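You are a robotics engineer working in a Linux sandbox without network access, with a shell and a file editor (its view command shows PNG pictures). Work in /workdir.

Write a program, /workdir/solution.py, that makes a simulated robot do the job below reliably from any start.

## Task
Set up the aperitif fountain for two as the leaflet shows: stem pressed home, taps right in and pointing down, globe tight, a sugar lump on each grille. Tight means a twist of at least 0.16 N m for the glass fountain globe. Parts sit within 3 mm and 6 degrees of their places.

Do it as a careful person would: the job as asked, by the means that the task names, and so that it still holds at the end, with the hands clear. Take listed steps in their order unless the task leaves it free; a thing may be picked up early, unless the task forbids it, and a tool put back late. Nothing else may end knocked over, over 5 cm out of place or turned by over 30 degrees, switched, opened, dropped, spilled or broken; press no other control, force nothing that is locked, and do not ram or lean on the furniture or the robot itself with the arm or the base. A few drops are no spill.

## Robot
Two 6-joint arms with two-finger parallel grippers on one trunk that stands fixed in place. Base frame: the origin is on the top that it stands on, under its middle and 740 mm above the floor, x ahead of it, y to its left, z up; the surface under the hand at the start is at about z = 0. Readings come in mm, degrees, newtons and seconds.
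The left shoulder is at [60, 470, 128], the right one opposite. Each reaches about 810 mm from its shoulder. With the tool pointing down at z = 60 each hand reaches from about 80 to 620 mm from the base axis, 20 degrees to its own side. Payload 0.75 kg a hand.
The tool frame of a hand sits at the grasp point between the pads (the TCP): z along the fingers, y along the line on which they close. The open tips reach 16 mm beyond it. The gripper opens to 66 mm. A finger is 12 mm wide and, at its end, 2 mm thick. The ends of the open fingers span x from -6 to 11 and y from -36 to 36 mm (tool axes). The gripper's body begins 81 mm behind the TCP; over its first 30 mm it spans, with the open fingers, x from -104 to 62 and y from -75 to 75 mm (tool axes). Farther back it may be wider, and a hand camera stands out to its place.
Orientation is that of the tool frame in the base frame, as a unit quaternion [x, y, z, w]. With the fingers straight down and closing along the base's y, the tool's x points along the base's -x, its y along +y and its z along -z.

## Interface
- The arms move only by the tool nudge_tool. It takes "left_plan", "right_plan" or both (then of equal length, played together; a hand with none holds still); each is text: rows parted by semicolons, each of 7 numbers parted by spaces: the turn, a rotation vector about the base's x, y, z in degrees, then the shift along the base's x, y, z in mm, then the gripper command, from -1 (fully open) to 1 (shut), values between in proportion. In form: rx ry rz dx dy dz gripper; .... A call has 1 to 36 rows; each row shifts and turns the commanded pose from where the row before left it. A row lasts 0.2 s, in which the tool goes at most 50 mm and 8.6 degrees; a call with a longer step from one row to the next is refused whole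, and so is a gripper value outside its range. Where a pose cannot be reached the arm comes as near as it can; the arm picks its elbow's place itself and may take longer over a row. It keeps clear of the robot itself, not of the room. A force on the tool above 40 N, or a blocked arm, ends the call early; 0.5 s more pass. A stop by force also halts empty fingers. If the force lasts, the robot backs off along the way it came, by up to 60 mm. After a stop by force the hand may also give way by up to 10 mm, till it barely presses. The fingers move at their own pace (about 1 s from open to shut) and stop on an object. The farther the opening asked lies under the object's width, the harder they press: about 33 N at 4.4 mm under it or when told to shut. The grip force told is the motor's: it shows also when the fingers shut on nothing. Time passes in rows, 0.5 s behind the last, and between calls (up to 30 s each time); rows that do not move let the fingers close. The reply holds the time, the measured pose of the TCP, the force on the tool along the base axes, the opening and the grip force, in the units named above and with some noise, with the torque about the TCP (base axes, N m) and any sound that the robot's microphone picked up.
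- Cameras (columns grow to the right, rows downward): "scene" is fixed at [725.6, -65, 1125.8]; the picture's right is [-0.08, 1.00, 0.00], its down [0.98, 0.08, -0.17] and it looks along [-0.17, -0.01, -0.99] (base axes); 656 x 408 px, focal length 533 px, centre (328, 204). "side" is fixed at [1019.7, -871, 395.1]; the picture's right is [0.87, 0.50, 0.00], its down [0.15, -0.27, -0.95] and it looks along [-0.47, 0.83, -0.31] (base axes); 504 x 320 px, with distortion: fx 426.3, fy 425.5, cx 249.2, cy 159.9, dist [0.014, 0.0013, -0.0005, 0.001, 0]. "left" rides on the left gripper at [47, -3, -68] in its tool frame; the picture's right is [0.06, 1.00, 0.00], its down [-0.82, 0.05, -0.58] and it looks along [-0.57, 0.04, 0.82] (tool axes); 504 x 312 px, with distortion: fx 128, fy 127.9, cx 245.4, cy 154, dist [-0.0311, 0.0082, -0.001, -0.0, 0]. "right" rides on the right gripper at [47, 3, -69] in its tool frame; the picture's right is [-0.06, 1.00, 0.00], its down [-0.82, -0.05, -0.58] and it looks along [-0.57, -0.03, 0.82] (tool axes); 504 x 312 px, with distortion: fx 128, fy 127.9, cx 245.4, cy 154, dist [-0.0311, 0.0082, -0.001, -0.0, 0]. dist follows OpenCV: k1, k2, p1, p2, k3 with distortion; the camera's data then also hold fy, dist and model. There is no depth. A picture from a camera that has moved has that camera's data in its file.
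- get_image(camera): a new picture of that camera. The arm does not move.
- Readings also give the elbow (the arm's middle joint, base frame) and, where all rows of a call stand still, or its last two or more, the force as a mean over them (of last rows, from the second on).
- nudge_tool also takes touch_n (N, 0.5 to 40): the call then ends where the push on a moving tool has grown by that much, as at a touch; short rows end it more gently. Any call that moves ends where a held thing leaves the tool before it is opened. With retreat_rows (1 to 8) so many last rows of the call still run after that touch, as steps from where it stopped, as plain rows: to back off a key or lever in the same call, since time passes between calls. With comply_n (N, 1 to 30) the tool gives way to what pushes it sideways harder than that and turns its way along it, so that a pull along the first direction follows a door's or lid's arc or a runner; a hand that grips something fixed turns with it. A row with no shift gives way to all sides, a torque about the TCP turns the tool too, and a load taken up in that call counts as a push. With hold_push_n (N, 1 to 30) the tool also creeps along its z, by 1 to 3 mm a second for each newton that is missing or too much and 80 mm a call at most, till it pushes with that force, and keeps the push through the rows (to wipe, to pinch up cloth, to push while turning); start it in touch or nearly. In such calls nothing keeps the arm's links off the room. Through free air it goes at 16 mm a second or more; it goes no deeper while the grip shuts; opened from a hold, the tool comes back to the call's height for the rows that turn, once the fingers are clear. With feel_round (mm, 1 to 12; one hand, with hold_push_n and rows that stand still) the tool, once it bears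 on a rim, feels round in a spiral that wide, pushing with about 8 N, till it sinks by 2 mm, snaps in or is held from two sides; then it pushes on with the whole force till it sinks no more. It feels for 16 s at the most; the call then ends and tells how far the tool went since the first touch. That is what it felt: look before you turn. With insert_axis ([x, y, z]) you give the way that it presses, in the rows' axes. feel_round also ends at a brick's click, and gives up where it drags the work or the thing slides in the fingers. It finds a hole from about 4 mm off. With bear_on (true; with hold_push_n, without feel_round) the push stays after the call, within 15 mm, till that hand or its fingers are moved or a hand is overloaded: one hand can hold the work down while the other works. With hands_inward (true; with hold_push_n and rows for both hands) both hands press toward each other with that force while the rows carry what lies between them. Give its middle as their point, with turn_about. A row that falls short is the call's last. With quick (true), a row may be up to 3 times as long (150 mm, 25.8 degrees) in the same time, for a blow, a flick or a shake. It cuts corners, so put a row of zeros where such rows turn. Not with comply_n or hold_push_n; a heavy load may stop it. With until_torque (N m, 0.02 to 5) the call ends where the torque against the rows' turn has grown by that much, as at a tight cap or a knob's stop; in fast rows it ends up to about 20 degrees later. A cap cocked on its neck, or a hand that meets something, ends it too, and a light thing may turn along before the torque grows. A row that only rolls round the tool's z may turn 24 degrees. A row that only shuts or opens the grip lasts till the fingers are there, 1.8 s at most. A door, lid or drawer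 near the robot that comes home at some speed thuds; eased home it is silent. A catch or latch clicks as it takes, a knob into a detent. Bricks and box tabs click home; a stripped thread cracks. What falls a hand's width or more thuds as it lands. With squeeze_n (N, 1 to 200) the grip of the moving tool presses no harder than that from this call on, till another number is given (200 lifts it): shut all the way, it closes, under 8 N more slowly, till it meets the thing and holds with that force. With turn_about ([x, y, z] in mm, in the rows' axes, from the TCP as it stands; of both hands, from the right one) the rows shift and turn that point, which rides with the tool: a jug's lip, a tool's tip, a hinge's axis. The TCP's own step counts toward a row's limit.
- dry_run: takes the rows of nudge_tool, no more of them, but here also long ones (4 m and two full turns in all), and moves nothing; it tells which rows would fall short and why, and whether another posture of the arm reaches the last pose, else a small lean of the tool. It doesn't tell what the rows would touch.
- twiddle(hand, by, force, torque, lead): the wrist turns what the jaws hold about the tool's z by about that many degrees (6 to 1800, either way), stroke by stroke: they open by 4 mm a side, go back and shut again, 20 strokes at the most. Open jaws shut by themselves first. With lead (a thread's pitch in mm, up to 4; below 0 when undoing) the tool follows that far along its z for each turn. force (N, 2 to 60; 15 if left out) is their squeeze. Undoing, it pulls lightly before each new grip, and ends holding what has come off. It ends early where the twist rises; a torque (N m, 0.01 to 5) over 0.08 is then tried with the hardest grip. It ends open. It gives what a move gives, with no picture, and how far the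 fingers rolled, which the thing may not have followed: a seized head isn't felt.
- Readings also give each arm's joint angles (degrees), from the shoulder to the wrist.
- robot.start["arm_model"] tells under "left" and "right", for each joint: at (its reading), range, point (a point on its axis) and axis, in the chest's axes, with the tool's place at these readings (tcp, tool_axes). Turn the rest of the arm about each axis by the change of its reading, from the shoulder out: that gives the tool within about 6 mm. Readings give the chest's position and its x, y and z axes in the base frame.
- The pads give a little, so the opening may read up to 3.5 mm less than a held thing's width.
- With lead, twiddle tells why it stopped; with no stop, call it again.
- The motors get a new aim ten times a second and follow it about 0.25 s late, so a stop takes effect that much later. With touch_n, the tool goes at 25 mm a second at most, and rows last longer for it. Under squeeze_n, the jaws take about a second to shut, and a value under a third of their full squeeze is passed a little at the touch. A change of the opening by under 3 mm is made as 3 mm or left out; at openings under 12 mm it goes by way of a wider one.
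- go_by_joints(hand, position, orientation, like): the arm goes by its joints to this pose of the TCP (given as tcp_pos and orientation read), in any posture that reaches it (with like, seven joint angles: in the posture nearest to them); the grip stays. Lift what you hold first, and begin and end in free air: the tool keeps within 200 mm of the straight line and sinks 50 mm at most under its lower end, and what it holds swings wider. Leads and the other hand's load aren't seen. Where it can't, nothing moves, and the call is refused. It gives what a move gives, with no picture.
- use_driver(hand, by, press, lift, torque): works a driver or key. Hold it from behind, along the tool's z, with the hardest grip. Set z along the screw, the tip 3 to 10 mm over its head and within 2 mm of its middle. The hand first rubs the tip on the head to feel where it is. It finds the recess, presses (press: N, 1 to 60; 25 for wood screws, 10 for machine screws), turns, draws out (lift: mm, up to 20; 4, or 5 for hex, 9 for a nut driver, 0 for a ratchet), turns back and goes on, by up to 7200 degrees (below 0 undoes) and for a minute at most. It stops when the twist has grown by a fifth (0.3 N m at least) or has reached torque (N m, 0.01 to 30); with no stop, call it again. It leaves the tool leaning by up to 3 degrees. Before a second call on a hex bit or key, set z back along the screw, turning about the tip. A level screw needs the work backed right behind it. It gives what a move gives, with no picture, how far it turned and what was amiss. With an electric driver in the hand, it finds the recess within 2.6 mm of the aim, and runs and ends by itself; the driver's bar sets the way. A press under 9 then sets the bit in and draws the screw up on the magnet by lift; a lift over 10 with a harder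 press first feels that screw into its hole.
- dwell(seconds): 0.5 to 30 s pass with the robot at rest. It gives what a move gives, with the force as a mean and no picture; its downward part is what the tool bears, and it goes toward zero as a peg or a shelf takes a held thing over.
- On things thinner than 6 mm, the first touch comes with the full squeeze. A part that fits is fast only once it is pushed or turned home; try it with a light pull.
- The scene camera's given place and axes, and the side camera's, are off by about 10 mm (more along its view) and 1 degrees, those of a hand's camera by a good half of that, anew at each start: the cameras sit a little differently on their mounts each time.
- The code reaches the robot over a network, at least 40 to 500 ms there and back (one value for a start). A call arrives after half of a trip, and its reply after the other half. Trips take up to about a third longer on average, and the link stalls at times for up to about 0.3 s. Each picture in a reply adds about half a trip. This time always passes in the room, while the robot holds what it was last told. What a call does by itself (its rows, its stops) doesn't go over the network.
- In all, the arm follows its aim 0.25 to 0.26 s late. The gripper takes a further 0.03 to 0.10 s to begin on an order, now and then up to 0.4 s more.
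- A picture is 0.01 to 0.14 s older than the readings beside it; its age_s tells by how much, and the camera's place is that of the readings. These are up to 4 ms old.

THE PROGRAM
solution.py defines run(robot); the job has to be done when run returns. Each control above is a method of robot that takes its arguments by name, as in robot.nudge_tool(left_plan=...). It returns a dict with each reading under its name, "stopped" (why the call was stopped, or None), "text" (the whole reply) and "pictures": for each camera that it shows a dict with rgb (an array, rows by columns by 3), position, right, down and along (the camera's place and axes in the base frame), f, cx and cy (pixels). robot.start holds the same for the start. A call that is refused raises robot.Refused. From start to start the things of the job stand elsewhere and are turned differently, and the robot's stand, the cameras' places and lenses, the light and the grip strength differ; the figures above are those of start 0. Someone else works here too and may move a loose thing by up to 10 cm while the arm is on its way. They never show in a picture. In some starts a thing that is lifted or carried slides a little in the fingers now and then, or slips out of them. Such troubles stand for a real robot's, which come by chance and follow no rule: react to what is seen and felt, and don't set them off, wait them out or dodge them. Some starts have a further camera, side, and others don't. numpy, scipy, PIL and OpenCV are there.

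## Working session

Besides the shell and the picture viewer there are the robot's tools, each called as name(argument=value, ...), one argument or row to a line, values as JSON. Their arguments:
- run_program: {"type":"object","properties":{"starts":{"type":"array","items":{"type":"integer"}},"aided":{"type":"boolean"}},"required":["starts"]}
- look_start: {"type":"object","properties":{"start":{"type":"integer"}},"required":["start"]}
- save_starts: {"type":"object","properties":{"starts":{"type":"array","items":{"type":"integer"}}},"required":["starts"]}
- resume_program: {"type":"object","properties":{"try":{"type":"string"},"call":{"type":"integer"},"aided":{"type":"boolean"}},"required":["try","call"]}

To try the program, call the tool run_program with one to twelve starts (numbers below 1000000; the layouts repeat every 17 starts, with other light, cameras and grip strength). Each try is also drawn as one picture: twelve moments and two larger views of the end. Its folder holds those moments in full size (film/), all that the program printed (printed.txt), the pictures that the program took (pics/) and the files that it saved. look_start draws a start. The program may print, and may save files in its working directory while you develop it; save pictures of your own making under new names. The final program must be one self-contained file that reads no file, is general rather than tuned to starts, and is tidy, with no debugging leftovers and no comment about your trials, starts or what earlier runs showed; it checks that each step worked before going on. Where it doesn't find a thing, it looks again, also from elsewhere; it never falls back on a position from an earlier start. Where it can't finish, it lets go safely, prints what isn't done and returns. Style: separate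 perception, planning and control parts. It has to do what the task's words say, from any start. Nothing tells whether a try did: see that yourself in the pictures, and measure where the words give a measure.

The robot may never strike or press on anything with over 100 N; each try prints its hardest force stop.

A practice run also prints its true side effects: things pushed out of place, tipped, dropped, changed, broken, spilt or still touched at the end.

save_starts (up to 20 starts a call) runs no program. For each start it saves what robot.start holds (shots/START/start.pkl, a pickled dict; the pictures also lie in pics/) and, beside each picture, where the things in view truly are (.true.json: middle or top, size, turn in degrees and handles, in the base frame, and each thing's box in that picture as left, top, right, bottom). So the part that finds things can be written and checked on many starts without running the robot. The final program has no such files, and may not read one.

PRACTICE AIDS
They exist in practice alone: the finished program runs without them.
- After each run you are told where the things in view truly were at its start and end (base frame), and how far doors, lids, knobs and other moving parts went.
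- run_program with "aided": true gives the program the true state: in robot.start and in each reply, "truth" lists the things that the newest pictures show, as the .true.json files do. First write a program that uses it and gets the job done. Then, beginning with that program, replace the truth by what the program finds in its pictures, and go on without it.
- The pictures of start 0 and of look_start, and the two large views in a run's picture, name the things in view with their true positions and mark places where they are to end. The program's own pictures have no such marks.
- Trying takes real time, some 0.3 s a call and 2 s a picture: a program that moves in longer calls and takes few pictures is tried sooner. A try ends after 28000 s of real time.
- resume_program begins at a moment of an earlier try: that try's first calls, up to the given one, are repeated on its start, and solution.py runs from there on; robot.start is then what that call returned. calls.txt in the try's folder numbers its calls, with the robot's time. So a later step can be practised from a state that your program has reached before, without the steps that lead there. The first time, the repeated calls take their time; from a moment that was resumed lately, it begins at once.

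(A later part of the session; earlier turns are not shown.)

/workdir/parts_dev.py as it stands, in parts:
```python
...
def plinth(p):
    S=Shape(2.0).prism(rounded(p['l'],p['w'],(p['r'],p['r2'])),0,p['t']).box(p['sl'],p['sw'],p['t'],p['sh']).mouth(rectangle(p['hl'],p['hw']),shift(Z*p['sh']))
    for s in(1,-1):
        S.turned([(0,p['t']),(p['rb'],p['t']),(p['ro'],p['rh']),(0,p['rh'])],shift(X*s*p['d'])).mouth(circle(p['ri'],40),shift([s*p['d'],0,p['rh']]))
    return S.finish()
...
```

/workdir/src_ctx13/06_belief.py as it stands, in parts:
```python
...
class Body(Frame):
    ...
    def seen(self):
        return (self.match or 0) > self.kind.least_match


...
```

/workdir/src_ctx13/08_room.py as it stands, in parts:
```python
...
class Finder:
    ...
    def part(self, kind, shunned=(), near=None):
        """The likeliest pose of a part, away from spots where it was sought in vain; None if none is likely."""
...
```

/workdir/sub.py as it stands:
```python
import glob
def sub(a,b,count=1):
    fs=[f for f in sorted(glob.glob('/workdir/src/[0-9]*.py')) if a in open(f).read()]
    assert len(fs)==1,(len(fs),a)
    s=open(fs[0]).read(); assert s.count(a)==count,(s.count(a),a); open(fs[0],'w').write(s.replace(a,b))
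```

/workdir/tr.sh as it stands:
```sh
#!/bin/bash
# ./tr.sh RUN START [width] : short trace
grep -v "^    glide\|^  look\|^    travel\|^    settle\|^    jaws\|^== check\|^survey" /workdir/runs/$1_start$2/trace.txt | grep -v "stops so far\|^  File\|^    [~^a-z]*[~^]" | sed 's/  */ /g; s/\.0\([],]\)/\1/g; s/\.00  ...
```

```bash
cd /workdir; cut -c1-230 runs/035_start8/trace.txt | grep -v "^    glide\|^    jaws" | head -150
```

```text
== checkpoint 942 next
    travel 943 r q [  0. -20. 101.  -0.  90.   0.] miss 
    travel 944 l q [ 13.  27. 102.  92.  73.  -6.] miss 
  look 945 left board:0.56 plinth:0.62 grille:0.46 grille:0.58 stem:0.66 globe:0.63 tap:0.58 tap:0.70 glass:0.44 glass:0.40 lump:0.68 lump:0.81 key:0.60 key:0.62 (1.2s)
    travel 946 l q [  0. -20. 100.  -0.  90.   1.] miss 
    travel 947 r q [34. 33. 77. 73. 52. 24.] miss 
  look 948 right board:0.56 board:0.69 plinth:0.50 grille:0.72 grille:0.47 stem:0.44 globe:0.48 tap:0.42 tap:0.48 glass:0.50 glass:0.29 lump:0.77 lump:0.67 key:0.34 key:0.68 (1.1s)
  look 949 left board:0.67 board:0.47 plinth:0.56 stem:0.62 globe:0.44 tap:0.40 glass:0.36 glass:0.39 (1.1s)
  look 950 right board:0.58 board:0.69 plinth:0.49 grille:0.72 grille:0.48 stem:0.46 globe:0.50 tap:0.45 tap:0.48 glass:0.54 glass:0.32 lump:0.78 lump:0.66 key:0.37 key:0.67 (0.9s)
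    travel 951 l q [ 68.  19.  79. -48.  68.  82.] miss 
  look 952 left board:0.79 board:0.58 plinth:0.74 grille:0.64 grille:0.60 stem:0.67 globe:0.62 tap:0.72 glass:0.52 lump:0.77 key:0.34 key:0.55 (0.8s)
    travel 953 r q [ 37.  28.  97. 103.  54.  25.] miss 
  look 954 right board:0.52 board:0.62 plinth:0.46 grille:0.65 grille:0.43 stem:0.44 globe:0.49 tap:0.38 tap:0.37 glass:0.57 glass:0.32 lump:0.70 key:0.30 key:0.34 (1.0s)
    travel 955 r q [  0. -20. 101.  -0.  90.   0.] miss 
    travel 957 l q [  59.   27.   59.  -14.   85. -121.] miss 
  look 958 left board:0.74 board:0.63 plinth:0.77 grille:0.54 stem:0.44 globe:0.59 tap:0.56 key:0.60 (0.8s)
CONFIRM 958 key False [ 0.2 -0.2 -0.1 -0.7 -0.6 -7.2] [399.0, 43.0, 176.0] 20.00 2 plinth [462.0, 76.0, 19.0] 28.00
  look 959 left board:0.73 board:0.62 plinth:0.79 grille:0.56 stem:0.43 globe:0.56 tap:0.57 key:0.61 (0.9s)
  look 960 right board:0.77 board:0.55 plinth:0.50 stem:0.49 glass:0.57 glass:0.31 (0.8s)
    travel 961 l q [  17.   26.   79.   71.   69. -126.] miss 
  look 962 left board:0.52 plinth:0.56 grille:0.49 grille:0.62 stem:0.51 globe:0.66 tap:0.60 glass:0.35 lump:0.64 lump:0.80 key:0.64 (1.0s)
    travel 963 r q [34. 52. 35. 58. 60. 79.] miss 
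  look 964 right board:0.57 board:0.46 plinth:0.57 grille:0.44 grille:0.46 stem:0.44 globe:0.29 tap:0.39 tap:0.57 glass:0.19 lump:0.72 lump:0.66 key:0.34 key:0.21 (0.9s)
    travel 965 r q [  0. -20. 101.   0.  90.  -0.] miss 
    travel 967 l q [23. 37. 49. 33. 82. 83.] miss 
  look 968 left board:0.78 board:0.63 plinth:0.69 grille:0.41 grille:0.51 stem:0.50 globe:0.46 tap:0.56 glass:0.23 lump:0.31 lump:0.69 key:0.56 (1.0s)
CONFIRM 968 key True [ 0.3  0.4  0.7  0.5 -0.6 -0.8] [524.0, 109.0, 176.0] 28.00 2 plinth [462.0, 76.0, 19.0] 28.00
REVIEW 968 stem[ 0.2  0.3 -0.1  0.1 -0.2  0.1] glass[ 0.1 -0.1  0.7 -0.6 -0.6 -1.1] glass[ 0.4  1.   1.3  0.3 -0.6  0.4] grille[-0.4  0.9  0.1  1.9 -0.1 -3.1] grille[ 1.3  1.1 -0.1  1.7 -1.4  0.3] lump[-0.8  0.1 -0.4 -1.5 -0.2  0.
== checkpoint 968 next
    travel 969 l q [  1. -20. 100.  -0.  90.   1.] miss 
    travel 970 r q [  35.   46.   74.  105.   84. -124.] miss [ 2.2 -0.4  6.3  0.6 -0.3 -1. ]
  look 971 right stem:0.49 globe:0.62 tap:0.35 tap:0.31 key:0.37 key:0.23 (0.8s)
!!!! Trouble: the key is not where it was.
== checkpoint 971 recover
    travel 974 r q [  0. -20. 101.  -0.  90.   0.] miss 
  look 975 scene board:0.71 board:0.72 plinth:0.64 grille:0.46 grille:0.42 stem:0.34 globe:0.61 tap:0.72 tap:0.28 glass:0.09 glass:0.18 key:0.40 key:0.28 (0.8s)
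== checkpoint 975 next
  look 976 left board:0.69 board:0.49 plinth:0.56 stem:0.62 tap:0.29 glass:0.49 glass:0.42 (0.8s)
  look 977 right board:0.74 board:0.50 plinth:0.48 stem:0.42 glass:0.60 glass:0.23 (0.8s)
    travel 978 l q [ 68.  19.  78. -47.  68.  81.] miss 
  look 979 left board:0.81 board:0.69 plinth:0.79 grille:0.64 grille:0.55 stem:0.65 globe:0.60 tap:0.69 glass:0.40 lump:0.83 key:0.41 key:0.57 (0.8s)
    travel 980 r q [ 37.  27.  97. 102.  53.  25.] miss 
  look 981 right board:0.47 board:0.71 plinth:0.41 grille:0.52 stem:0.39 globe:0.45 tap:0.46 tap:0.37 glass:0.35 glass:0.33 lump:0.64 key:0.41 key:0.46 (0.7s)
    travel 982 r q [ -0. -20. 100.   0.  90.  -1.] miss 
    travel 984 l q [  59.   27.   59.  -14.   85. -121.] miss 
  look 985 left board:0.72 board:0.61 plinth:0.77 grille:0.60 stem:0.46 globe:0.63 tap:0.52 key:0.56 (0.7s)
CONFIRM 985 key False [-0.4  0.1  0.5  0.   0.7 -6.8] [399.0, 43.0, 176.0] 20.00 2 plinth [462.0, 76.0, 19.0] 28.00
    travel 987 l q [  0. -20. 101.   0.  90.   1.] miss 
    travel 988 r q [  35.   46.   73.  104.   84. -124.] miss [ 2.5 -0.2  1.1  0.4 -0.  -0.6]
  look 989 right stem:0.47 globe:0.67 tap:0.35 tap:0.34 key:0.43 key:0.24 (0.7s)
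!!!! Trouble: the key is not where it was.
== checkpoint 989 recover
    travel 992 r q [  0. -20. 100.  -0.  90.   0.] miss 
  look 993 scene board:0.70 board:0.73 plinth:0.65 grille:0.44 grille:0.43 stem:0.35 globe:0.63 tap:0.73 tap:0.32 glass:0.07 glass:0.04 key:0.41 key:0.28 (0.8s)
== checkpoint 993 next
  look 994 left board:0.69 board:0.51 plinth:0.58 stem:0.63 globe:0.42 tap:0.32 glass:0.33 glass:0.44 (0.7s)
  look 995 right board:0.75 board:0.47 plinth:0.47 stem:0.48 glass:0.58 glass:0.27 (0.6s)
    travel 996 l q [ 68.  19.  78. -48.  68.  81.] miss 
  look 997 left board:0.79 board:0.66 plinth:0.76 grille:0.61 grille:0.55 stem:0.62 globe:0.63 tap:0.64 glass:0.44 lump:0.81 key:0.32 key:0.61 (0.7s)
    travel 998 r q [ 37.  28.  96. 102.  53.  26.] miss 
  look 999 right board:0.45 board:0.69 plinth:0.40 grille:0.51 stem:0.40 globe:0.43 tap:0.43 tap:0.41 glass:0.29 glass:0.40 lump:0.63 key:0.34 key:0.45 (0.7s)
    travel 1000 r q [  0. -20. 101.  -0.  90.   0.] miss 
    travel 1002 l q [  59.   27.   59.  -13.   85. -121.] miss 
  look 1003 left board:0.73 board:0.62 plinth:0.78 grille:0.48 stem:0.49 globe:0.59 tap:0.53 glass:0.03 lump:0.46 key:0.60 (0.6s)
CONFIRM 1003 key False [-0.1 -0.4  0.2 -1.1  0.3 -7.2] [399.0, 43.0, 176.0] 20.00 2 plinth [462.0, 76.0, 19.0] 28.00
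    travel 1005 l q [  0. -20. 101.   0.  90.   1.] miss 
    travel 1006 r q [  35.   46.   74.  106.   84. -125.] miss [ 3.5 -0.3  4.   0.8 -0.5 -0.7]
  look 1007 right stem:0.47 globe:0.67 tap:0.38 tap:0.39 key:0.41 key:0.28 (0.7s)
  look 1009 right stem:0.54 globe:0.67 tap:0.41 tap:0.38 key:0.50 key:0.63 (0.6s)
    settle 1013 r 1.7 [ 0.5  0.2  1.6  0.5 -0.1  0. ]
    settle 1016 r 1.0 [ 0.5  0.4  0.7 -0.   0.  -0.1]
  pressed 1024 left 4.09 push 12.00 
home 1024 [-0.16 -2.11 -0.91 -0.12  0.64  0.14] False
  look 1028 left board:0.69 board:0.47 plinth:0.60 stem:0.66 globe:0.43 tap:0.28 glass:0.40 glass:0.44 (0.6s)
  look 1029 right grille:0.13 stem:0.60 globe:0.60 tap:0.38 tap:0.34 lump:0.63 key:0.38 key:0.37 (0.7s)
    travel 1030 l q [ 68.  18.  79. -47.  68.  81.] miss 
  look 1031 left board:0.81 board:0.56 plinth:0.75 grille:0.61 grille:0.53 stem:0.62 globe:0.61 tap:0.63 glass:0.41 lump:0.78 key:0.30 key:0.58 (0.7s)
    travel 1032 r q [  0. -20. 100.  -0.  90.  -0.] miss 
    travel 1034 l q [  59.   27.   59.  -13.   85. -121.] miss 
  look 1035 left board:0.74 board:0.63 plinth:0.79 grille:0.55 stem:0.50 globe:0.61 tap:0.55 key:0.67 (0.6s)
CONFIRM 1035 key True [-0.3 -0.1 -0.1 -0.4 -0.1 -0.9] [399.0, 44.0, 176.0] 26.00 2 plinth [462.0, 76.0, 19.0] 28.00
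== checkpoint 1035 next
    travel 1036 l q [  17.   18.   98.   76.   65. -138.] miss 
  look 1037 left board:0.61 plinth:0.62 grille:0.52 grille:0.53 stem:0.64 globe:0.60 tap:0.68 tap:0.56 glass:0.49 glass:0.56 lump:0.53 lump:0.83 key:0.60 key:0.52 (1.0s)
    travel 1038 l q [  0. -20. 100.  -0.  90.   1.] miss 
    travel 1039 r q [34. 31. 81. 74. 51. 81.] miss 
  look 1040 right board:0.58 board:0.70 plinth:0.40 grille:0.49 grille:0.44 stem:0.39 globe:0.58 tap:0.43 tap:0.36 glass:0.48 glass:0.30 lump:0.83 lump:0.68 key:0.31 key:0.49 (0.8s)
  look 1041 left board:0.68 board:0.49 plinth:0.57 stem:0.61 globe:0.38 tap:0.39 glass:0.39 glass:0.47 (0.6s)
  look 1042 right board:0.57 board:0.72 plinth:0.41 grille:0.59 grille:0.46 stem:0.38 globe:0.60 tap:0.50 tap:0.40 glass:0.44 glass:0.33 lump:0.81 lump:0.66 key:0.33 key:0.48 (0.7s)
    travel 1043 l q [ 68.  19.  78. -48.  68.  81.] miss 
  look 1044 left board:0.80 board:0.63 plinth:0.75 grille:0.69 grille:0.53 stem:0.64 globe:0.61 tap:0.67 glass:0.39 lump:0.82 key:0.22 key:0.55 (0.6s)
    travel 1045 r q [  0. -21. 101.  -0.  90.   0.] miss 
    travel 1047 l q [  59.   27.   59.  -13.   85. -121.] miss 
  look 1048 left board:0.75 board:0.64 plinth:0.80 grille:0.51 stem:0.49 globe:0.56 tap:0.54 glass:0.03 key:0.64 (0.7s)
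CONFIRM 1048 key True [-0.1 -0.2 -0.1 -0.3 -0.1 -1.1] [399.0, 44.0, 176.0] 26.00 2 plinth [462.0, 76.0, 19.0] 28.00
  look 1049 left board:0.74 board:0.60 plinth:0.79 grille:0.53 stem:0.47 globe:0.57 tap:0.54 glass:0.04 key:0.62 (0.8s)
  look 1050 right board:0.76 board:0.53 plinth:0.49 stem:0.45 glass:0.60 glass:0.39 (0.7s)
    travel 1051 l q [  16.   26.   79.   71.   70. -126.] miss 
  look 1052 left board:0.55 plinth:0.58 grille:0.51 grille:0.63 stem:0.53 globe:0.67 tap:0.62 tap:0.35 glass:0.59 lump:0.66 lump:0.81 key:0.59 (0.8s)
    travel 1053 r q [35. 52. 35. 58. 61. 79.] miss 
  look 1054 right board:0.55 board:0.44 plinth:0.59 grille:0.43 grille:0.56 stem:0.47 globe:0.45 tap:0.41 tap:0.53 glass:0.28 glass:0.18 lump:0.71 lump:0.70 key:0.37 key:0.32 (0.8s)
    travel 1055 r q [  0. -20. 101.  -0.  90.  -0.] miss 
    travel 1057 l q [23. 37. 49. 33. 81. 83.] miss 
  look 1058 left board:0.78 board:0.65 plinth:0.66 grille:0.45 grille:0.59 stem:0.49 globe:0.46 tap:0.53 glass:0.23 lump:0.75 key:0.53 (0.7s)
CONFIRM 1058 key True [ 0.3  0.1  0.5  0.3 -0.4 -1.1] [524.0, 109.0, 176.0] 28.00 2 plinth [462.0, 76.0, 19.0] 28.00
REVIEW 1058 stem[ 0.3  0.2 -0.2  0.1 -0.1  0. ] glass[ 0.9 -0.4  0.9 -0.8 -1.3 -1.1] glass[ 1.1  0.7  1.1  0.5 -0.5  1.7] grille[-0.1  0.6  0.   1.9  0.3 -3.3] grille[ 1.7  0.8  0.   1.8 -1.1 -0.1] lump[-0.6 -0.  -0.6 -2.   0.1 -0
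== checkpoint 1058 next
    travel 1061 l q [  0. -20. 101.  -0.  90.   0.] miss 
!!!! The fountain is set up.
END [] calls 1061 real 154 cpu 28
```

View /workdir/runs/035_start8/film.png

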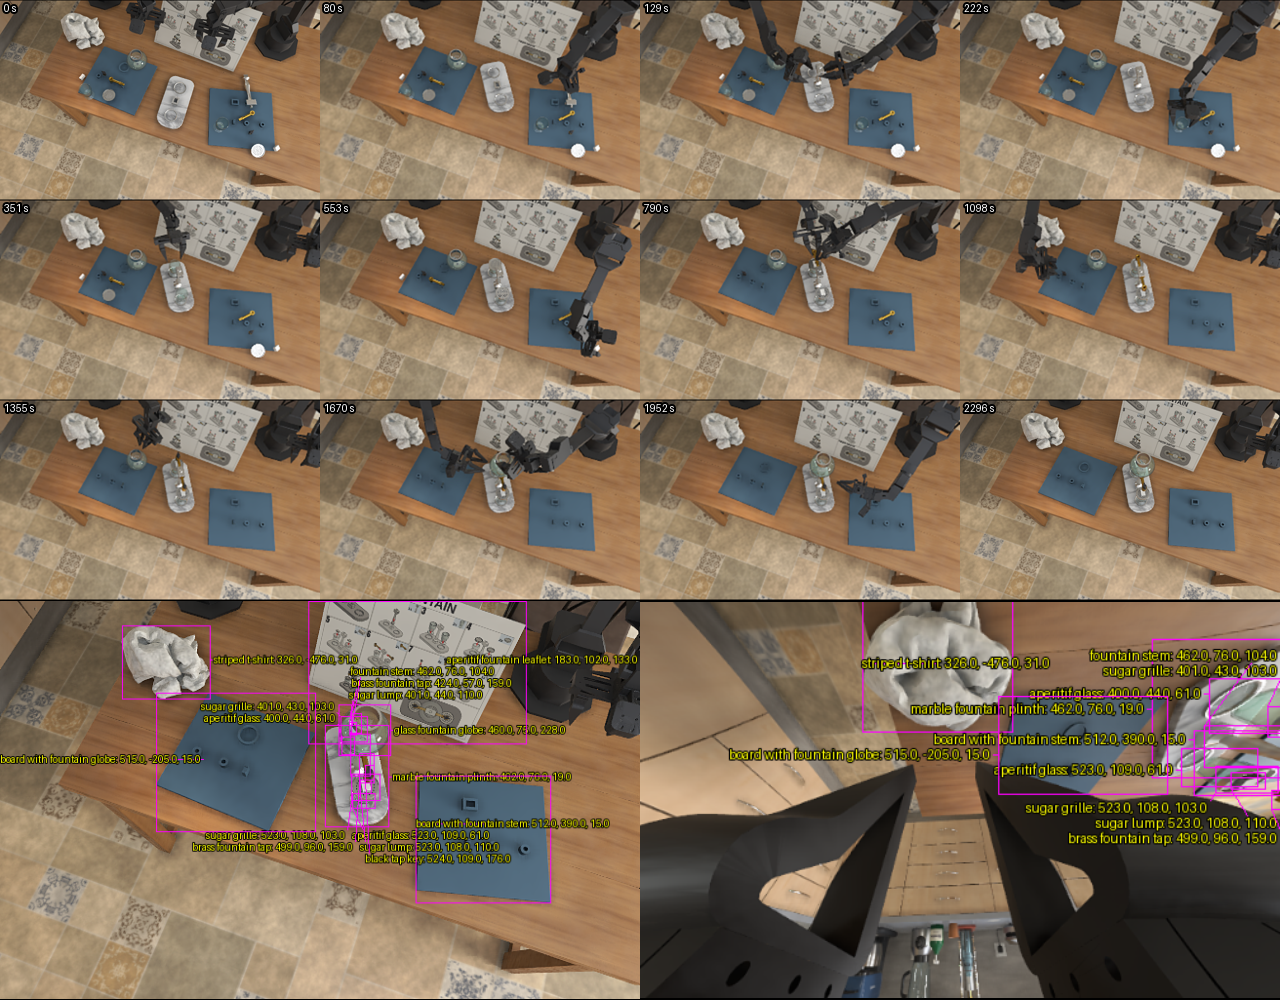

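```bash
cd /workdir && export OMP_NUM_THREADS=1; python3 - <<'E'
from sub import sub
sub('''            return part.seen() or any(seat.part is part and (seat.host.seen() or self.plinth.seen()) for seat in self.seats)
''','''            fountain = [self.plinth] + [seat.part for seat in self.seats if seat.part]
            return part.seen() or part in fountain[1:] and any(body.seen() for body in fountain)
''')
E
./tr.sh 034 8 200 | sed -n '/choose tap/,/CONFIRM 5[0-9][0-9] tap/p' | head -60; grep -n "lifted.*tap" runs/034_start8/trace.txt | cut -c1-60
```

```text
choose tap right cost 0.04 width 20 tilt 50.15 xup 0.77
lifted 355 tap [ 0.6 -0.3 -0. 2.2 -0.5 -0. ] 0.59 [540, -199, 69] -94 1 est [ 546.99 -194.28 69.57] -92.58 2.31
 measured 363 [404, 33, 159] -150 2 est [408.56 34.44 159.07] -148.44 0.52
 measured 366 [407, 36, 160] -148 3 est [411.05 38.26 160.1 ] -147.15 0.93
 pressed 379 left -1.07 push 0 
 pressed 387 left 6.93 push 6 
home 387 [ 5.33 -6.59 -4.23 0.06 -0.36 0.49] False
 measured 390 [419, 49, 159] -153 2 est [423.22 51.22 159.41] -152.47 2.06
 measured 394 [405, 39, 156] -150 1 est [408.75 40.11 155.63] -148.88 0.98
 pressed 403 left 6.29 push 3 
 measured 407 [406, 40, 161] -151 3 est [410.06 41.54 161.57] -150.07 3.02
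 pressed 417 left -0.75 push 0 
 pressed 427 left -0.54 push 6 
home 427 [-2.14 -4.99 -0.45 -0.1 -0.14 0.34] False
 measured 430 [425, 56, 160] -152 1 est [428.68 58.88 160.48] -151.64 0.96
inside 430 [ 0.19 -0.46 0.52 -0.7 0.47 -0.83]
CONFIRM 435 tap True [-1.9 0.8 -0.8 2.2 -1. -2.1] [425, 56, 159] -152 2 plinth [462, 76, 19] 28.00
choose tap left cost 0.98 width 20 tilt 30.16 xup 0.50
lifted 446 tap [ 0.5 -0.4 0.6 1.2 1.4 -0.6] 0.77 [501, 407, 62] 131 15 est [502.52 414.1 62.22] 136.06 17.61
 measured 452 [523, 109, 161] 29 1 est [527.27 113.28 161.63] 29.24 1.13
 measured 457 [518, 106, 159] 29 1 est [522.31 110.42 160.4 ] 29.19 1.54
 pressed 465 left 4.91 push 3 
 measured 469 [520, 106, 163] 28 1 est [524.47 109.57 164.18] 28.74 0.19
 pressed 475 left 4.65 push 3 
 measured 479 [519, 108, 161] 28 1 est [523.44 112.02 161.63] 28.91 0.24
 pressed 484 left 6.26 push 3 
 measured 488 [521, 106, 158] 28 2 est [525.04 110.24 159.71] 28.49 1.74
 pressed 496 left -2.46 push 1.50 
 pressed 505 left 1.53 push 6 
home 505 [-0.07 0.53 0.67 -0.25 0.06 0.53] False
 measured 508 [499, 96, 160] 29 1 est [502.95 99.89 161.4 ] 29.20 0.76
inside 508 [-0.08 -0. 0.47 -0.02 -0.57 0.54]
CONFIRM 513 tap True [-0.3 -0.5 1. -0.5 1.6 0.8] [499, 96, 159] 29 2 plinth [462, 76, 19] 28.00
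428:lifted 355 tap [ 0.6 -0.3 -0.   2.2 -0.5 -0. ] 0.59 [540
520:lifted 446 tap [ 0.5 -0.4  0.6  1.2  1.4 -0.6] 0.77 [501
```

```bash
cd /workdir && export OMP_NUM_THREADS=1; sed -n '428,590p' runs/034_start8/trace.txt | grep -v "^  look" | cut -c1-200 | sed 's/  */ /g'
```

```text
lifted 355 tap [ 0.6 -0.3 -0. 2.2 -0.5 -0. ] 0.59 [540.0, -199.0, 69.0] -94.00 1 est [ 546.99 -194.28 69.57] -92.58 2.31
 travel 358 r q [ 67. 21. 87. -47. 41. -119.] miss [ 1.2 -1.9 -2.2 -0.8 0.1 0.1]
 glide 360 r miss [ 1. -1.4 -1.1 -0.1 0.2 0. ] push 0.00 F [-0.7 -0.1 -0.9] T [-0.08 0.04 -0.06] gap 19.20 sur [ 0.06 0.5 -0.37 -0.37 0.08 0.4 ]
 travel 361 l q [ 46. 15. 81. 12. 52. -78.] miss 
 measured 363 [404.0, 33.0, 159.0] -150.00 2 est [408.56 34.44 159.07] -148.44 0.52
 settle 364 r 0.7 [-0.4 -2.1 -0.6 0.5 0. 1.2]
 measured 366 [407.0, 36.0, 160.0] -148.00 3 est [411.05 38.26 160.1 ] -147.15 0.93
 settle 371 r 1.1 [-0.4 -0.4 -0.9 -0.2 0.1 0.3]
 glide 372 r miss [-0.3 0.2 -1. -0.2 0.1 0.1] push 0.00 F [-1.9 -5.3 -1.2] T [0.04 0. 0.05] gap 18.90 sur [-0.06 1. -0.34 -0.27 0.08 0.33]
 glide 373 r miss [-1.3 0.5 -1. -0.1 0.3 -0.1] push 0.00 F [-4.1 -7.8 -1.6] T [ 0.06 -0.05 -0.04] gap 18.90 sur [-0.25 0.94 -0.16 -0.23 -0.4 -0.12]
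 glide 374 r miss [-2. 1. -1.4 -0.5 0.3 0.3] push 0.00 F [-2.7 -4.4 -0.8] T [-0.05 0.01 -0.06] gap 18.90 sur [-0.26 0.94 -0.16 -0.8 -0.43 0.64]
 glide 375 r miss [-1.5 1. -0.7 -0.2 0.1 0.3] push 0.00 F [ 2. 5.4 -2.1] T [-0.08 -0.01 -0.02] gap 18.90 sur [-0.25 -1.14 0.46 -0.49 -0.15 0.68]
 glide 376 r miss [-1.3 0.8 0.2 -0.4 0.1 0.1] push 0.00 F [-3. -4.2 -1.2] T [0.02 0. 0.13] gap 18.90 sur [-0.3 1.01 -0.08 -0.5 -0.29 0.72]
 glide 377 r miss [-1.9 0.7 -0.9 -0.4 -0.1 0.2] push 0.00 F [-1.6 -2.4 0.7] T [-0.04 0.03 -0.06] gap 18.90 sur [-0.32 1.01 0.17 -0.1 -0.36 0.36]
 glide 378 r miss [-1.4 0.7 -1.2 -0.2 0.1 0.3] push 0.00 F [-2. -3.6 -0.1] T [ 0. -0.01 0. ] gap 18.90 sur [-0.26 1.05 -0.42 0.08 -0.07 0.39]
 glide 379 r miss [-1.3 1.4 -0.9 0.1 0. 0.3] push 0.00 F [-2.5 -4.9 -0.6] T [ 0. -0.02 0.1 ] gap 18.90 sur [-0.21 0.99 -0.4 -0.23 0.35 0.24]
 pressed 379 left -1.07 push 0.00 
 glide 380 r miss [-0.3 0.1 -1.3 -0.1 -0. 0.1] push 0.00 F [-3.8 -5.2 -0.5] T [0.05 0.01 0. ] gap 18.90 sur [-0.1 1.1 -0.58 0.27 0.38 -0.17]
 glide 381 r miss [-2.4 -0.5 -2.2 -0.1 0.1 0.1] push 0.00 F [-5.3 -8.4 -1.1] T [ 0.03 -0.03 0.02] gap 18.90 sur [-0.31 1.28 -0.98 0.27 0.29 -0.46]
 glide 382 r miss [-2.8 -0.7 -2.7 -0.2 0.2 0.1] push 0.00 F [ -6.3 -10.6 -0.9] T [0.1 0. 0.05] gap 18.90 sur [-0.33 1.27 -1.06 0.29 0.31 -0.47]
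 glide 383 r miss [-3. -0.8 -2.8 -0.3 0.4 0.4] push 1.50 F [ -8.2 -11.2 -2.6] T [0.02 0.01 0.05] gap 18.90 sur [-0.24 1.27 -0.99 -0.24 0.27 0.05]
 glide 384 r miss [-2.8 -0.2 -3.9 -0.1 0.3 0. ] push 3.00 F [-10.4 -11.1 -1. ] T [-0.02 0.08 0.02] gap 18.90 sur [-0.36 1.12 -0.97 0.01 0.3 -0.37]
 glide 385 r miss [-3.2 1.4 -4.1 -0.5 0.5 0.3] push 4.50 F [-12. -12.2 -0.9] T [ 0.03 -0.03 0.08] gap 18.90 sur [-0.38 0.86 -0.43 -0.32 0.02 0.17]
 glide 386 r miss [-4.3 1.9 -3.4 -0.2 0.4 0.4] push 4.50 F [-8.3 -5.7 -4.9] T [-0.09 0.04 0.11] gap 18.90 sur [-0.47 -1.24 -0.58 -0.56 -0.12 0.36]
 glide 387 r miss [-4.4 1.7 -2.9 -0.2 0.3 0.5] push 6.00 F [-7.9 -4.4 -5.3] T [-0.1 0.1 -0.03] gap 18.90 sur [-0.51 -1.17 -0.61 -0.47 -0.02 0.3 ]
 pressed 387 left 6.93 push 6.00 
home 387 [ 5.33 -6.59 -4.23 0.06 -0.36 0.49] False
 measured 390 [419.0, 49.0, 159.0] -153.00 2 est [423.22 51.22 159.41] -152.47 2.06
 glide 392 r miss [-0.3 -0.9 -5.3 -0.5 0.1 0.2] push 0.00 F [ 0.7 0.3 -1.5] T [ 0.03 -0.02 0.04] gap 18.90 sur [-0.1 -0.6 -0.05 0.16 -0.01 -0.08]
 measured 394 [405.0, 39.0, 156.0] -150.00 1 est [408.75 40.11 155.63] -148.88 0.98
 settle 399 r 1.2 [-0.3 0.8 0.9 -0.1 0.1 0. ]
 glide 400 r miss [-0.8 0.2 1. 0.2 0.1 0.2] push 0.00 F [-5.4 -6.5 -1.2] T [-0.06 -0.01 -0.08] gap 18.90 sur [-0.16 1.27 -0.53 -0.37 -0.06 0.16]
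 glide 401 r miss [-1.9 0. -1.1 -0.1 0.4 0.1] push 0.00 F [-6.6 -7.2 -1.1] T [0.08 0.01 0.02] gap 18.90 sur [-0.15 1.19 -0.47 -0.75 0. 0.37]
 glide 402 r miss [-2.2 0.3 -2.1 -0.1 0.5 -0.1] push 1.50 F [-8.5 -7.6 -2.4] T [-0.09 0.12 -0.08] gap 18.90 sur [-0.31 1.03 -0.47 -0.62 -0.3 0.09]
 glide 403 r miss [-2.7 0.7 -2. -0.1 0.4 0.1] push 3.00 F [-7. -3.3 -3.4] T [-0.13 0.13 -0.06] gap 18.90 sur [-0.31 -0.77 -0.52 -0.43 -0.23 -0.19]
 pressed 403 left 6.29 push 3.00 
 glide 405 r miss [ 0.8 0.2 -1.3 0. 0. 0.2] push 0.00 F [ 1.2 1.6 -0.9] T [0.01 0.02 0.06] gap 18.90 sur [ 0.21 -0.55 0.1 0.04 0.22 0.09]
 measured 407 [406.0, 40.0, 161.0] -151.00 3 est [410.06 41.54 161.57] -150.07 3.02
 settle 410 r 0.4 [-0.4 -0. -0.2 0.2 -0. 0.2]
 glide 411 r miss [-0.9 0.3 -1. 0. -0. 0.3] push 0.00 F [-2. -5.1 -2.5] T [ 0.04 -0.06 0.01] gap 18.90 sur [-0.19 1.18 -0.58 0.16 0.37 -0.1 ]
 glide 412 r miss [-1.1 -0. -0.1 -0.1 -0. 0.3] push 0.00 F [-3.2 -5. -1.9] T [ 0.04 -0.08 0.08] gap 18.90 sur [-0.18 1.3 -0.58 -0.06 0.25 0.19]
 glide 413 r miss [-1. 0.3 -0.8 -0.1 -0. 0.2] push 0.00 F [-3.4 -3.9 -1.7] T [ 0. -0.02 0.06] gap 18.90 sur [-0.19 1.15 -0.53 -0.01 0.17 0.3 ]
 glide 414 r miss [-1.2 0.4 -0.7 0. 0.2 0. ] push 0.00 F [-3.7 -4.3 -1.8] T [ 0.06 -0.01 0.06] gap 18.90 sur [-0.21 1.16 -0.45 0.04 0.15 -0.25]
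 glide 415 r miss [-0.2 0.3 -0.7 -0.3 0.1 0.3] push 0.00 F [-3. -4.7 -1.2] T [0.02 0.01 0.09] gap 18.90 sur [-0.1 0.98 -0.09 -0.52 -0.11 0.57]
 glide 416 r miss [-1. 0.4 -0.8 -0.2 0. 0.2] push 0.00 F [-2.8 -4.8 -2.3] T [-0.05 0.11 0.06] gap 18.90 sur [-0.23 1.12 -0.35 -0.24 -0.28 0.44]
 glide 417 r miss [-1.2 0.6 -0.7 0. 0.3 -0.1] push 0.00 F [-2.9 -3.7 -1.2] T [-0.11 -0.02 0.01] gap 18.90 sur [-0.22 1.11 -0.36 -0.15 -0.2 0.05]
 pressed 417 left -0.75 push 0.00 
 glide 418 r miss [ 0. 0.1 -0.1 0.1 -0.1 -0.1] push 0.00 F [-2.3 -4.6 -1.7] T [ 0.02 -0.01 -0.03] gap 18.90 sur [-0.16 1.15 -0.38 0.05 -0.03 -0.37]
 glide 419 r miss [ 0.1 0.1 -0. -0.2 0. 0.1] push 0.00 F [-2.7 -4.7 -0.8] T [ 0.03 -0.02 0.06] gap 18.90 sur [-0.13 1.09 -0.15 -0.02 -0.12 0.16]
 glide 420 r miss [-0. 0. 0.5 0. 0.1 0. ] push 0.00 F [-3.3 -4.3 -1.4] T [-0.04 0.04 -0.04] gap 18.90 sur [-0.11 1.15 -0.25 -0.06 -0.22 -0.03]
 glide 421 r miss [-1.8 -0.6 -0.7 -0.4 0.4 -0.2] push 0.00 F [-10.9 -12.8 -0.1] T [0.06 0. 0.06] gap 18.90 sur [-0.23 1.19 -0.24 -0.22 -0.51 -0.01]
 glide 422 r miss [-2.9 1.2 -0.6 -0.2 0.4 0.1] push 0.00 F [-9.7 -6.9 -0.2] T [-0.1 0.11 0.07] gap 18.90 sur [-0.43 1.06 -0.13 -0.59 -0.63 0.04]
 glide 423 r miss [-4. 0.9 -0.9 -0.2 0.5 0.2] push 0.00 F [ -8.2 -10. 0.1] T [-0.13 0.01 -0.12] gap 18.90 sur [-0.45 1.24 -0.39 -0.7 -0.51 0.37]
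 glide 424 r miss [-3.9 1.6 -1.1 0.2 0.6 -0.1] push 1.50 F [-11.8 -13.1 -1.1] T [0. 0.07 0. ] gap 18.90 sur [-0.44 1.14 -0.27 -0.65 -0.45 0.03]
 glide 425 r miss [-4.3 1.7 -1.1 -0. 0.6 0.1] push 3.00 F [-13. -12.9 -1.2] T [-0.01 0.07 -0.01] gap 18.90 sur [-0.48 1.14 -0.34 -0.67 -0.46 -0.15]
 glide 426 r miss [-4.6 2.1 -1. -0. 0.4 0.2] push 4.50 F [-13.7 -10.3 0.5] T [-0.11 0.05 -0.1 ] gap 18.90 sur [-0.52 1.17 -0.01 -0.65 -0.36 -0.14]
 glide 427 r miss [-3.8 3. -0.1 0. 0.2 0.3] push 6.00 F [-11.9 -7.9 0.3] T [-0.16 0.2 -0.04] gap 18.90 sur [-0.6 1. -0.08 -0.28 -0.35 -0.27]
 pressed 427 left -0.54 push 6.00 
home 427 [-2.14 -4.99 -0.45 -0.1 -0.14 0.34] False
 measured 430 [425.0, 56.0, 160.0] -152.00 1 est [428.68 58.88 160.48] -151.64 0.96
inside 430 [ 0.19 -0.46 0.52 -0.7 0.47 -0.83]
 jaws 432 (27.9,) gap 27.80 grip 0.00
 glide 433 r miss [ 0.9 0.4 0.3 0.2 -0.4 -0.2] push 0.00 F [1.7 5.1 0.2] T [ 0.09 -0.01 0.05] gap 27.80 sur [ 0.07 -1.17 0.45 0.38 0.32 -0.37]
CONFIRM 435 tap True [-1.9 0.8 -0.8 2.2 -1. -2.1] [425.0, 56.0, 159.0] -152.00 2 plinth [462.0, 76.0, 19.0] 28.00
== checkpoint 435 next
choose tap left cost 0.98 width 20.00 tilt 30.16 xup 0.50
 travel 437 r q [ 0. -20. 100. -0. 90. 1.] miss 
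 travel 438 l q [ 22. 42. 68. -29. 102. -51.] miss [-0.1 0.5 -1.2 0.4 0.1 0.2]
 glide 440 l miss [-0.5 -0.4 -3.7 0.1 0.3 -0.1] push 0.00 F [ 5.6 -2.7 -1.1] T [0.06 0.11 0.04] gap 35.50 sur [-0.13 -0.68 0.08 -0.07 0.02 0.1 ]
 settle 442 l 0.9 [-0.2 0. 1.1 0.3 -0. 0.1]
 glide 443 l miss [ 0.5 -0.3 1. 0.3 -0.4 -0. ] push 0.00 F [ 1.6 -0.1 -1. ] T [-0.02 0.02 0. ] gap 35.50 sur [-0.18 -0.36 0.13 0.04 -0.11 -0.16]
 settle 443 l 1.2 [ 0.5 -0.3 1. 0.3 -0.4 -0. ]
 jaws 444 (0, 200) gap 18.90 grip 33.30
 glide 445 l miss [ 0.6 -0.1 -1.8 0.2 0.2 0.1] push 0.00 F [ 0.7 0. -2.8] T [-0.1 -0.1 -0.02] gap 18.90 sur [-0.09 -1.5 0.11 -0.02 -0.14 -0.25]
lifted 446 tap [ 0.5 -0.4 0.6 1.2 1.4 -0.6] 0.77 [501.0, 407.0, 62.0] 131.00 15 est [502.52 414.1 62.22] 136.06 17.61
 travel 447 l q [ 40. 35. 53. -17. 70. -139.] miss [-0.2 1. 3.1 -0.2 -0.2 -0. ]
 glide 449 l miss [ 0.5 1. -0.5 0.1 -0.2 -0.1] push 0.00 F [ 2.7 -2.1 -1. ] T [-0.04 -0.01 -0.01] gap 18.90 sur [ 0.19 -0.39 -0.08 -0.05 0.14 0.24]
 travel 450 r q [35. 40. 60. 66. 54. 65.] miss 
 measured 452 [523.0, 109.0, 161.0] 29.00 1 est [527.27 113.28 161.63] 29.24 1.13
 settle 455 l 0.8 [-0.1 0.2 0. 0.9 1.1 0.2]
 measured 457 [518.0, 106.0, 159.0] 29.00 1 est [522.31 110.42 160.4 ] 29.19 1.54
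 settle 461 l 0.4 [-0.3 -0.2 0.3 0.1 0.1 -0. ]
 glide 462 l miss [-0.3 0.6 -0.9 0.2 -0. 0.1] push 0.00 F [ 5.2 -5. 0.6] T [0.08 0.12 0. ] gap 18.90 sur [ 0.1 -1.1 -0. 0.15 -0.04 -0.06]
 glide 463 l miss [ 0.9 1.5 0. 0.1 -0.1 0.4] push 0.00 F [ 4.8 -2.7 -2.2] T [ 0.09 -0.01 0.08] gap 18.90 sur [ 0.2 -1.18 -0.27 0.33 -0.01 -0.09]
 glide 464 l miss [ 1. 1.4 0.1 -0.3 -0.2 0.4] push 1.50 F [10.1 -5. 0. ] T [0.12 0.08 0.2 ] gap 18.90 sur [ 0.27 -1.02 0.1 0.24 0.14 -0.6 ]
 glide 465 l miss [ 1.4 1.1 -0. -0.4 -0.2 0.4] push 3.00 F [ 0.4 5.4 -1.3] T [-0.06 -0.05 0. ] gap 18.90 sur [ 0.31 1.26 -0.62 0.2 0.53 -0.57]
 pressed 465 left 4.91 push 3.00 
 glide 467 l miss [ 0.3 -1.2 3.8 -0.2 -0.2 -0. ] push 0.00 F [ 0.7 -2.3 0. ] T [0.06 0.11 0.02] gap 18.90 sur [-0.19 0.44 0.45 0.07 -0.24 -0.03]
 measured 469 [520.0, 106.0, 163.0] 28.00 1 est [524.47 109.57 164.18] 28.74 0.19
 settle 470 l 0.3 [ 0.1 0.2 -0.4 0.4 0.6 0.1]
 glide 471 l miss [-0.5 0.5 -1.4 0.2 -0.1 -0.2] push 0.00 F [ 3.6 -2.8 -1. ] T [ 0.03 -0.04 -0.01] gap 18.90 sur [ 0.08 -0.95 -0.35 0.12 0.33 0.14]
 glide 472 l miss [ 1.2 1.3 -1. 0. -0.2 0.1] push 0.00 F [ 3.3 -1.1 1.4] T [0.03 0.12 0.04] gap 18.90 sur [ 0.3 0.56 -0.66 0.3 0.52 0.02]
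 glide 473 l miss [ 0.6 1.4 -0.2 0. -0. 0.4] push 1.50 F [ 0.3 2.5 -1.3] T [-0.04 0.02 0.05] gap 18.90 sur [ 0.27 1.15 -0.33 0.18 0.07 -0.32]
 glide 474 l miss [ 1.1 1.8 -0.3 -0.1 -0. 0.3] push 1.50 F [ 8.5 -3.2 -2.5] T [-0.02 -0.2 0.12] gap 18.90 sur [ 0.32 -1.14 0.22 0.26 -0.11 -0.38]
 glide 475 l miss [ 1. 1.5 -0. 0.1 -0.2 0.2] push 3.00 F [ 2.3 4.9 -3.6] T [-0.1 -0.14 0.06] gap 18.90 sur [ 0.25 1.11 -0.47 0.37 0.2 -0.38]
 pressed 475 left 4.65 push 3.00 
 glide 477 l miss [-1. 0.8 0.9 -0. 0. -0.1] push 0.00 F [-1.3 0.3 -1.2] T [-0.01 0.02 -0.03] gap 18.90 sur [-0.09 0.69 -0.48 0.04 0.19 -0.05]
 measured 479 [519.0, 108.0, 161.0] 28.00 1 est [523.44 112.02 161.63] 28.91 0.24
 settle 480 l 0.5 [0.5 0.9 0. 0.4 0.5 0.3]
 glide 481 l miss [-0.6 0.3 -2.3 0.3 0.1 0.3] push 0.00 F [ 5.6 -5.7 0.9] T [0.04 0.12 0.04] gap 18.90 sur [ 0.02 -1.47 0.41 0.21 -0.5 -0.16]
 glide 482 l miss [ 0.9 1.7 -2.8 0.3 0.1 0.1] push 0.00 F [ 6. -2.5 -1.1] T [0.03 0. 0.04] gap 18.90 sur [ 0.21 -1.27 -0.07 0.28 0.13 -0.28]
 glide 483 l miss [ 1.1 1.9 -2.4 0.3 0.1 0.1] push 1.50 F [ 4.9 -0.5 -2.9] T [ 0.04 -0.06 -0.01] gap 18.90 sur [ 0.31 -1.32 -0.59 0.32 0.26 -0.15]
 glide 484 l miss [ 1.3 1.7 -1.2 0.3 -0. -0.1] push 3.00 F [ 4.2 3.2 -5.2] T [ 0.02 -0.19 -0.03] gap 18.90 sur [ 0.31 -1.3 -0.39 0.28 0.2 0.24]
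 pressed 484 left 6.26 push 3.00 
 glide 486 l miss [ 0.7 -0.8 -0.1 0.1 -0. -0.1] push 0.00 F [ 2.3 -2.8 0.9] T [0.09 0.1 0.07] gap 18.90 sur [-0.16 0.26 0.25 0.16 -0.09 0.04]
 measured 488 [521.0, 106.0, 158.0] 28.00 2 est [525.04 110.24 159.71] 28.49 1.74
 settle 489 l 0.6 [ 0.4 0.1 0.8 -0. -0.3 -0.1]
 glide 490 l miss [ 0.3 -0.9 0.9 -0.2 -0.2 -0.2] push 0.00 F [-4.1 4.2 -1.2] T [-0.08 -0.11 -0.05] gap 18.90 sur [ 0.1 1.19 -0.32 0.2 0.37 0.22]
 glide 491 l miss [ 1.2 0.2 0.8 0.2 -0.2 -0.2] push 0.00 F [ 5.2 -3.4 0.3] T [-0.08 -0.11 -0.06] gap 18.90 sur [ 0.15 -1.26 0.6 0.07 0.06 0.4 ]
 glide 492 l miss [ 1.1 1.2 -0.5 0.1 -0.2 0.1] push 0.00 F [ 6.2 -3.9 0.5] T [0.09 0.06 0.04] gap 18.90 sur [ 0.24 -1.06 0.04 0.35 0.18 0.06]
 glide 493 l miss [ 0.6 1.3 0.4 0.2 -0.1 0.2] push 1.50 F [-0.2 3.8 -3.3] T [-0.07 -0.12 -0.03] gap 18.90 sur [ 0.18 -0.5 -0.36 0.4 -0. -0.25]
 glide 494 l miss [ 0.6 1.2 0.4 0.1 0. -0.1] push 1.50 F [ 5.6 -2.9 1.6] T [ 0.11 0.09 -0.05] gap 18.90 sur [ 0.27 -1.14 0.36 0.19 -0.21 0.15]
 glide 495 l miss [-1. 0. 0.2 -0. 0.2 -0.4] push 1.50 F [ 6.1 -4.5 1. ] T [0.13 0.13 0.02] gap 18.90 sur [ 0.17 -0.91 0.02 -0.44 -0.05 0.58]
 glide 496 l miss [-1.4 0. 0. -0. 0.2 -0.4] push 1.50 F [ 4.4 -3.5 0. ] T [ 0.05 0.05 -0.04] gap 18.90 sur [ 0.17 -0.88 0.01 -0.55 0.01 0.57]
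 pressed 496 left -2.46 push 1.50 
 glide 497 l miss [ 0.6 1. -0.2 -0.2 -0.2 0.3] push 0.00 F [ 3.5 -3.4 -2.4] T [-0.08 -0.05 0.12] gap 18.90 sur [ 0.26 -0.97 -0.07 -0.13 0.28 -0.14]
 glide 498 l miss [ 1.7 2.3 2.5 0. -0.1 0.1] push 0.00 F [-3.2 4.2 -4.3] T [ 0.05 -0.11 -0.03] gap 18.90 sur [ 0.38 0.7 0.06 -0.03 -0.15 0.06]
 glide 499 l miss [ 0.7 0.7 0.5 0.1 0.1 -0.1] push 1.50 F [2.4 0.6 2.3] T [ 0.09 0.15 -0.02] gap 18.90 sur [ 0.25 1.08 0.43 -0.09 -0.22 0.45]
 glide 500 l miss [ 0.5 0.7 -0. 0.1 0.1 -0.1] push 1.50 F [ 5.7 -3.4 1.1] T [ 0.09 0.1 -0.01] gap 18.90 sur [ 0.27 -1.22 0.51 -0.16 -0.32 0.39]
 glide 501 l miss [-0.2 0.2 0.1 -0.1 -0. 0.1] push 1.50 F [ 6.1 -4.4 0.5] T [0.04 0.11 0.03] gap 18.90 sur [ 0.17 -0.98 0.1 -0.24 0.05 0.11]
 glide 502 l miss [ 2.2 2.1 0.2 -0.2 -0.2 0.4] push 1.50 F [ 7.2 -1. -3.3] T [ 0.01 -0.13 0.1 ] gap 18.90 sur [ 0.4 -1.11 0.2 -0.02 0.4 -0.1 ]
 glide 503 l miss [ 2.5 2.3 1.3 0.1 -0. 0.3] push 3.00 F [-1.1 7.2 -1.6] T [-0.04 -0.06 -0.08] gap 18.90 sur [ 0.44 0.98 0.2 0.12 -0.23 0.03]
 glide 504 l miss [ 1.9 2.2 0.2 -0. -0. 0.2] push 4.50 F [12.6 -3.2 1.3] T [0.07 0.13 0.08] gap 18.90 sur [ 0.43 -1.14 0.34 -0.03 -0.11 0.16]
 glide 505 l miss [ 2. 2.5 0.3 -0.3 -0.1 0.5] push 6.00 F [12.7 -1.6 -2. ] T [ 0. -0.18 0.06] gap 18.90 sur [ 0.47 -1.04 0.17 -0.11 0.26 -0.09]
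 pressed 505 left 1.53 push 6.00 
home 505 [-0.07 0.53 0.67 -0.25 0.06 0.53] False
 measured 508 [499.0, 96.0, 160.0] 29.00 1 est [502.95 99.89 161.4 ] 29.20 0.76
inside 508 [-0.08 -0. 0.47 -0.02 -0.57 0.54]
 jaws 510 (27.9,) gap 27.80 grip 0.10
 glide 511 l miss [-0.3 0.4 -0.2 -0.1 -0.2 -0.1] push 0.00 F [ 0.7 -0.6 -2.4] T [-0.06 -0.08 0. ] gap 27.80 sur [ 0.17 -0.9 -0.74 0.18 0.56 -0.18]
```

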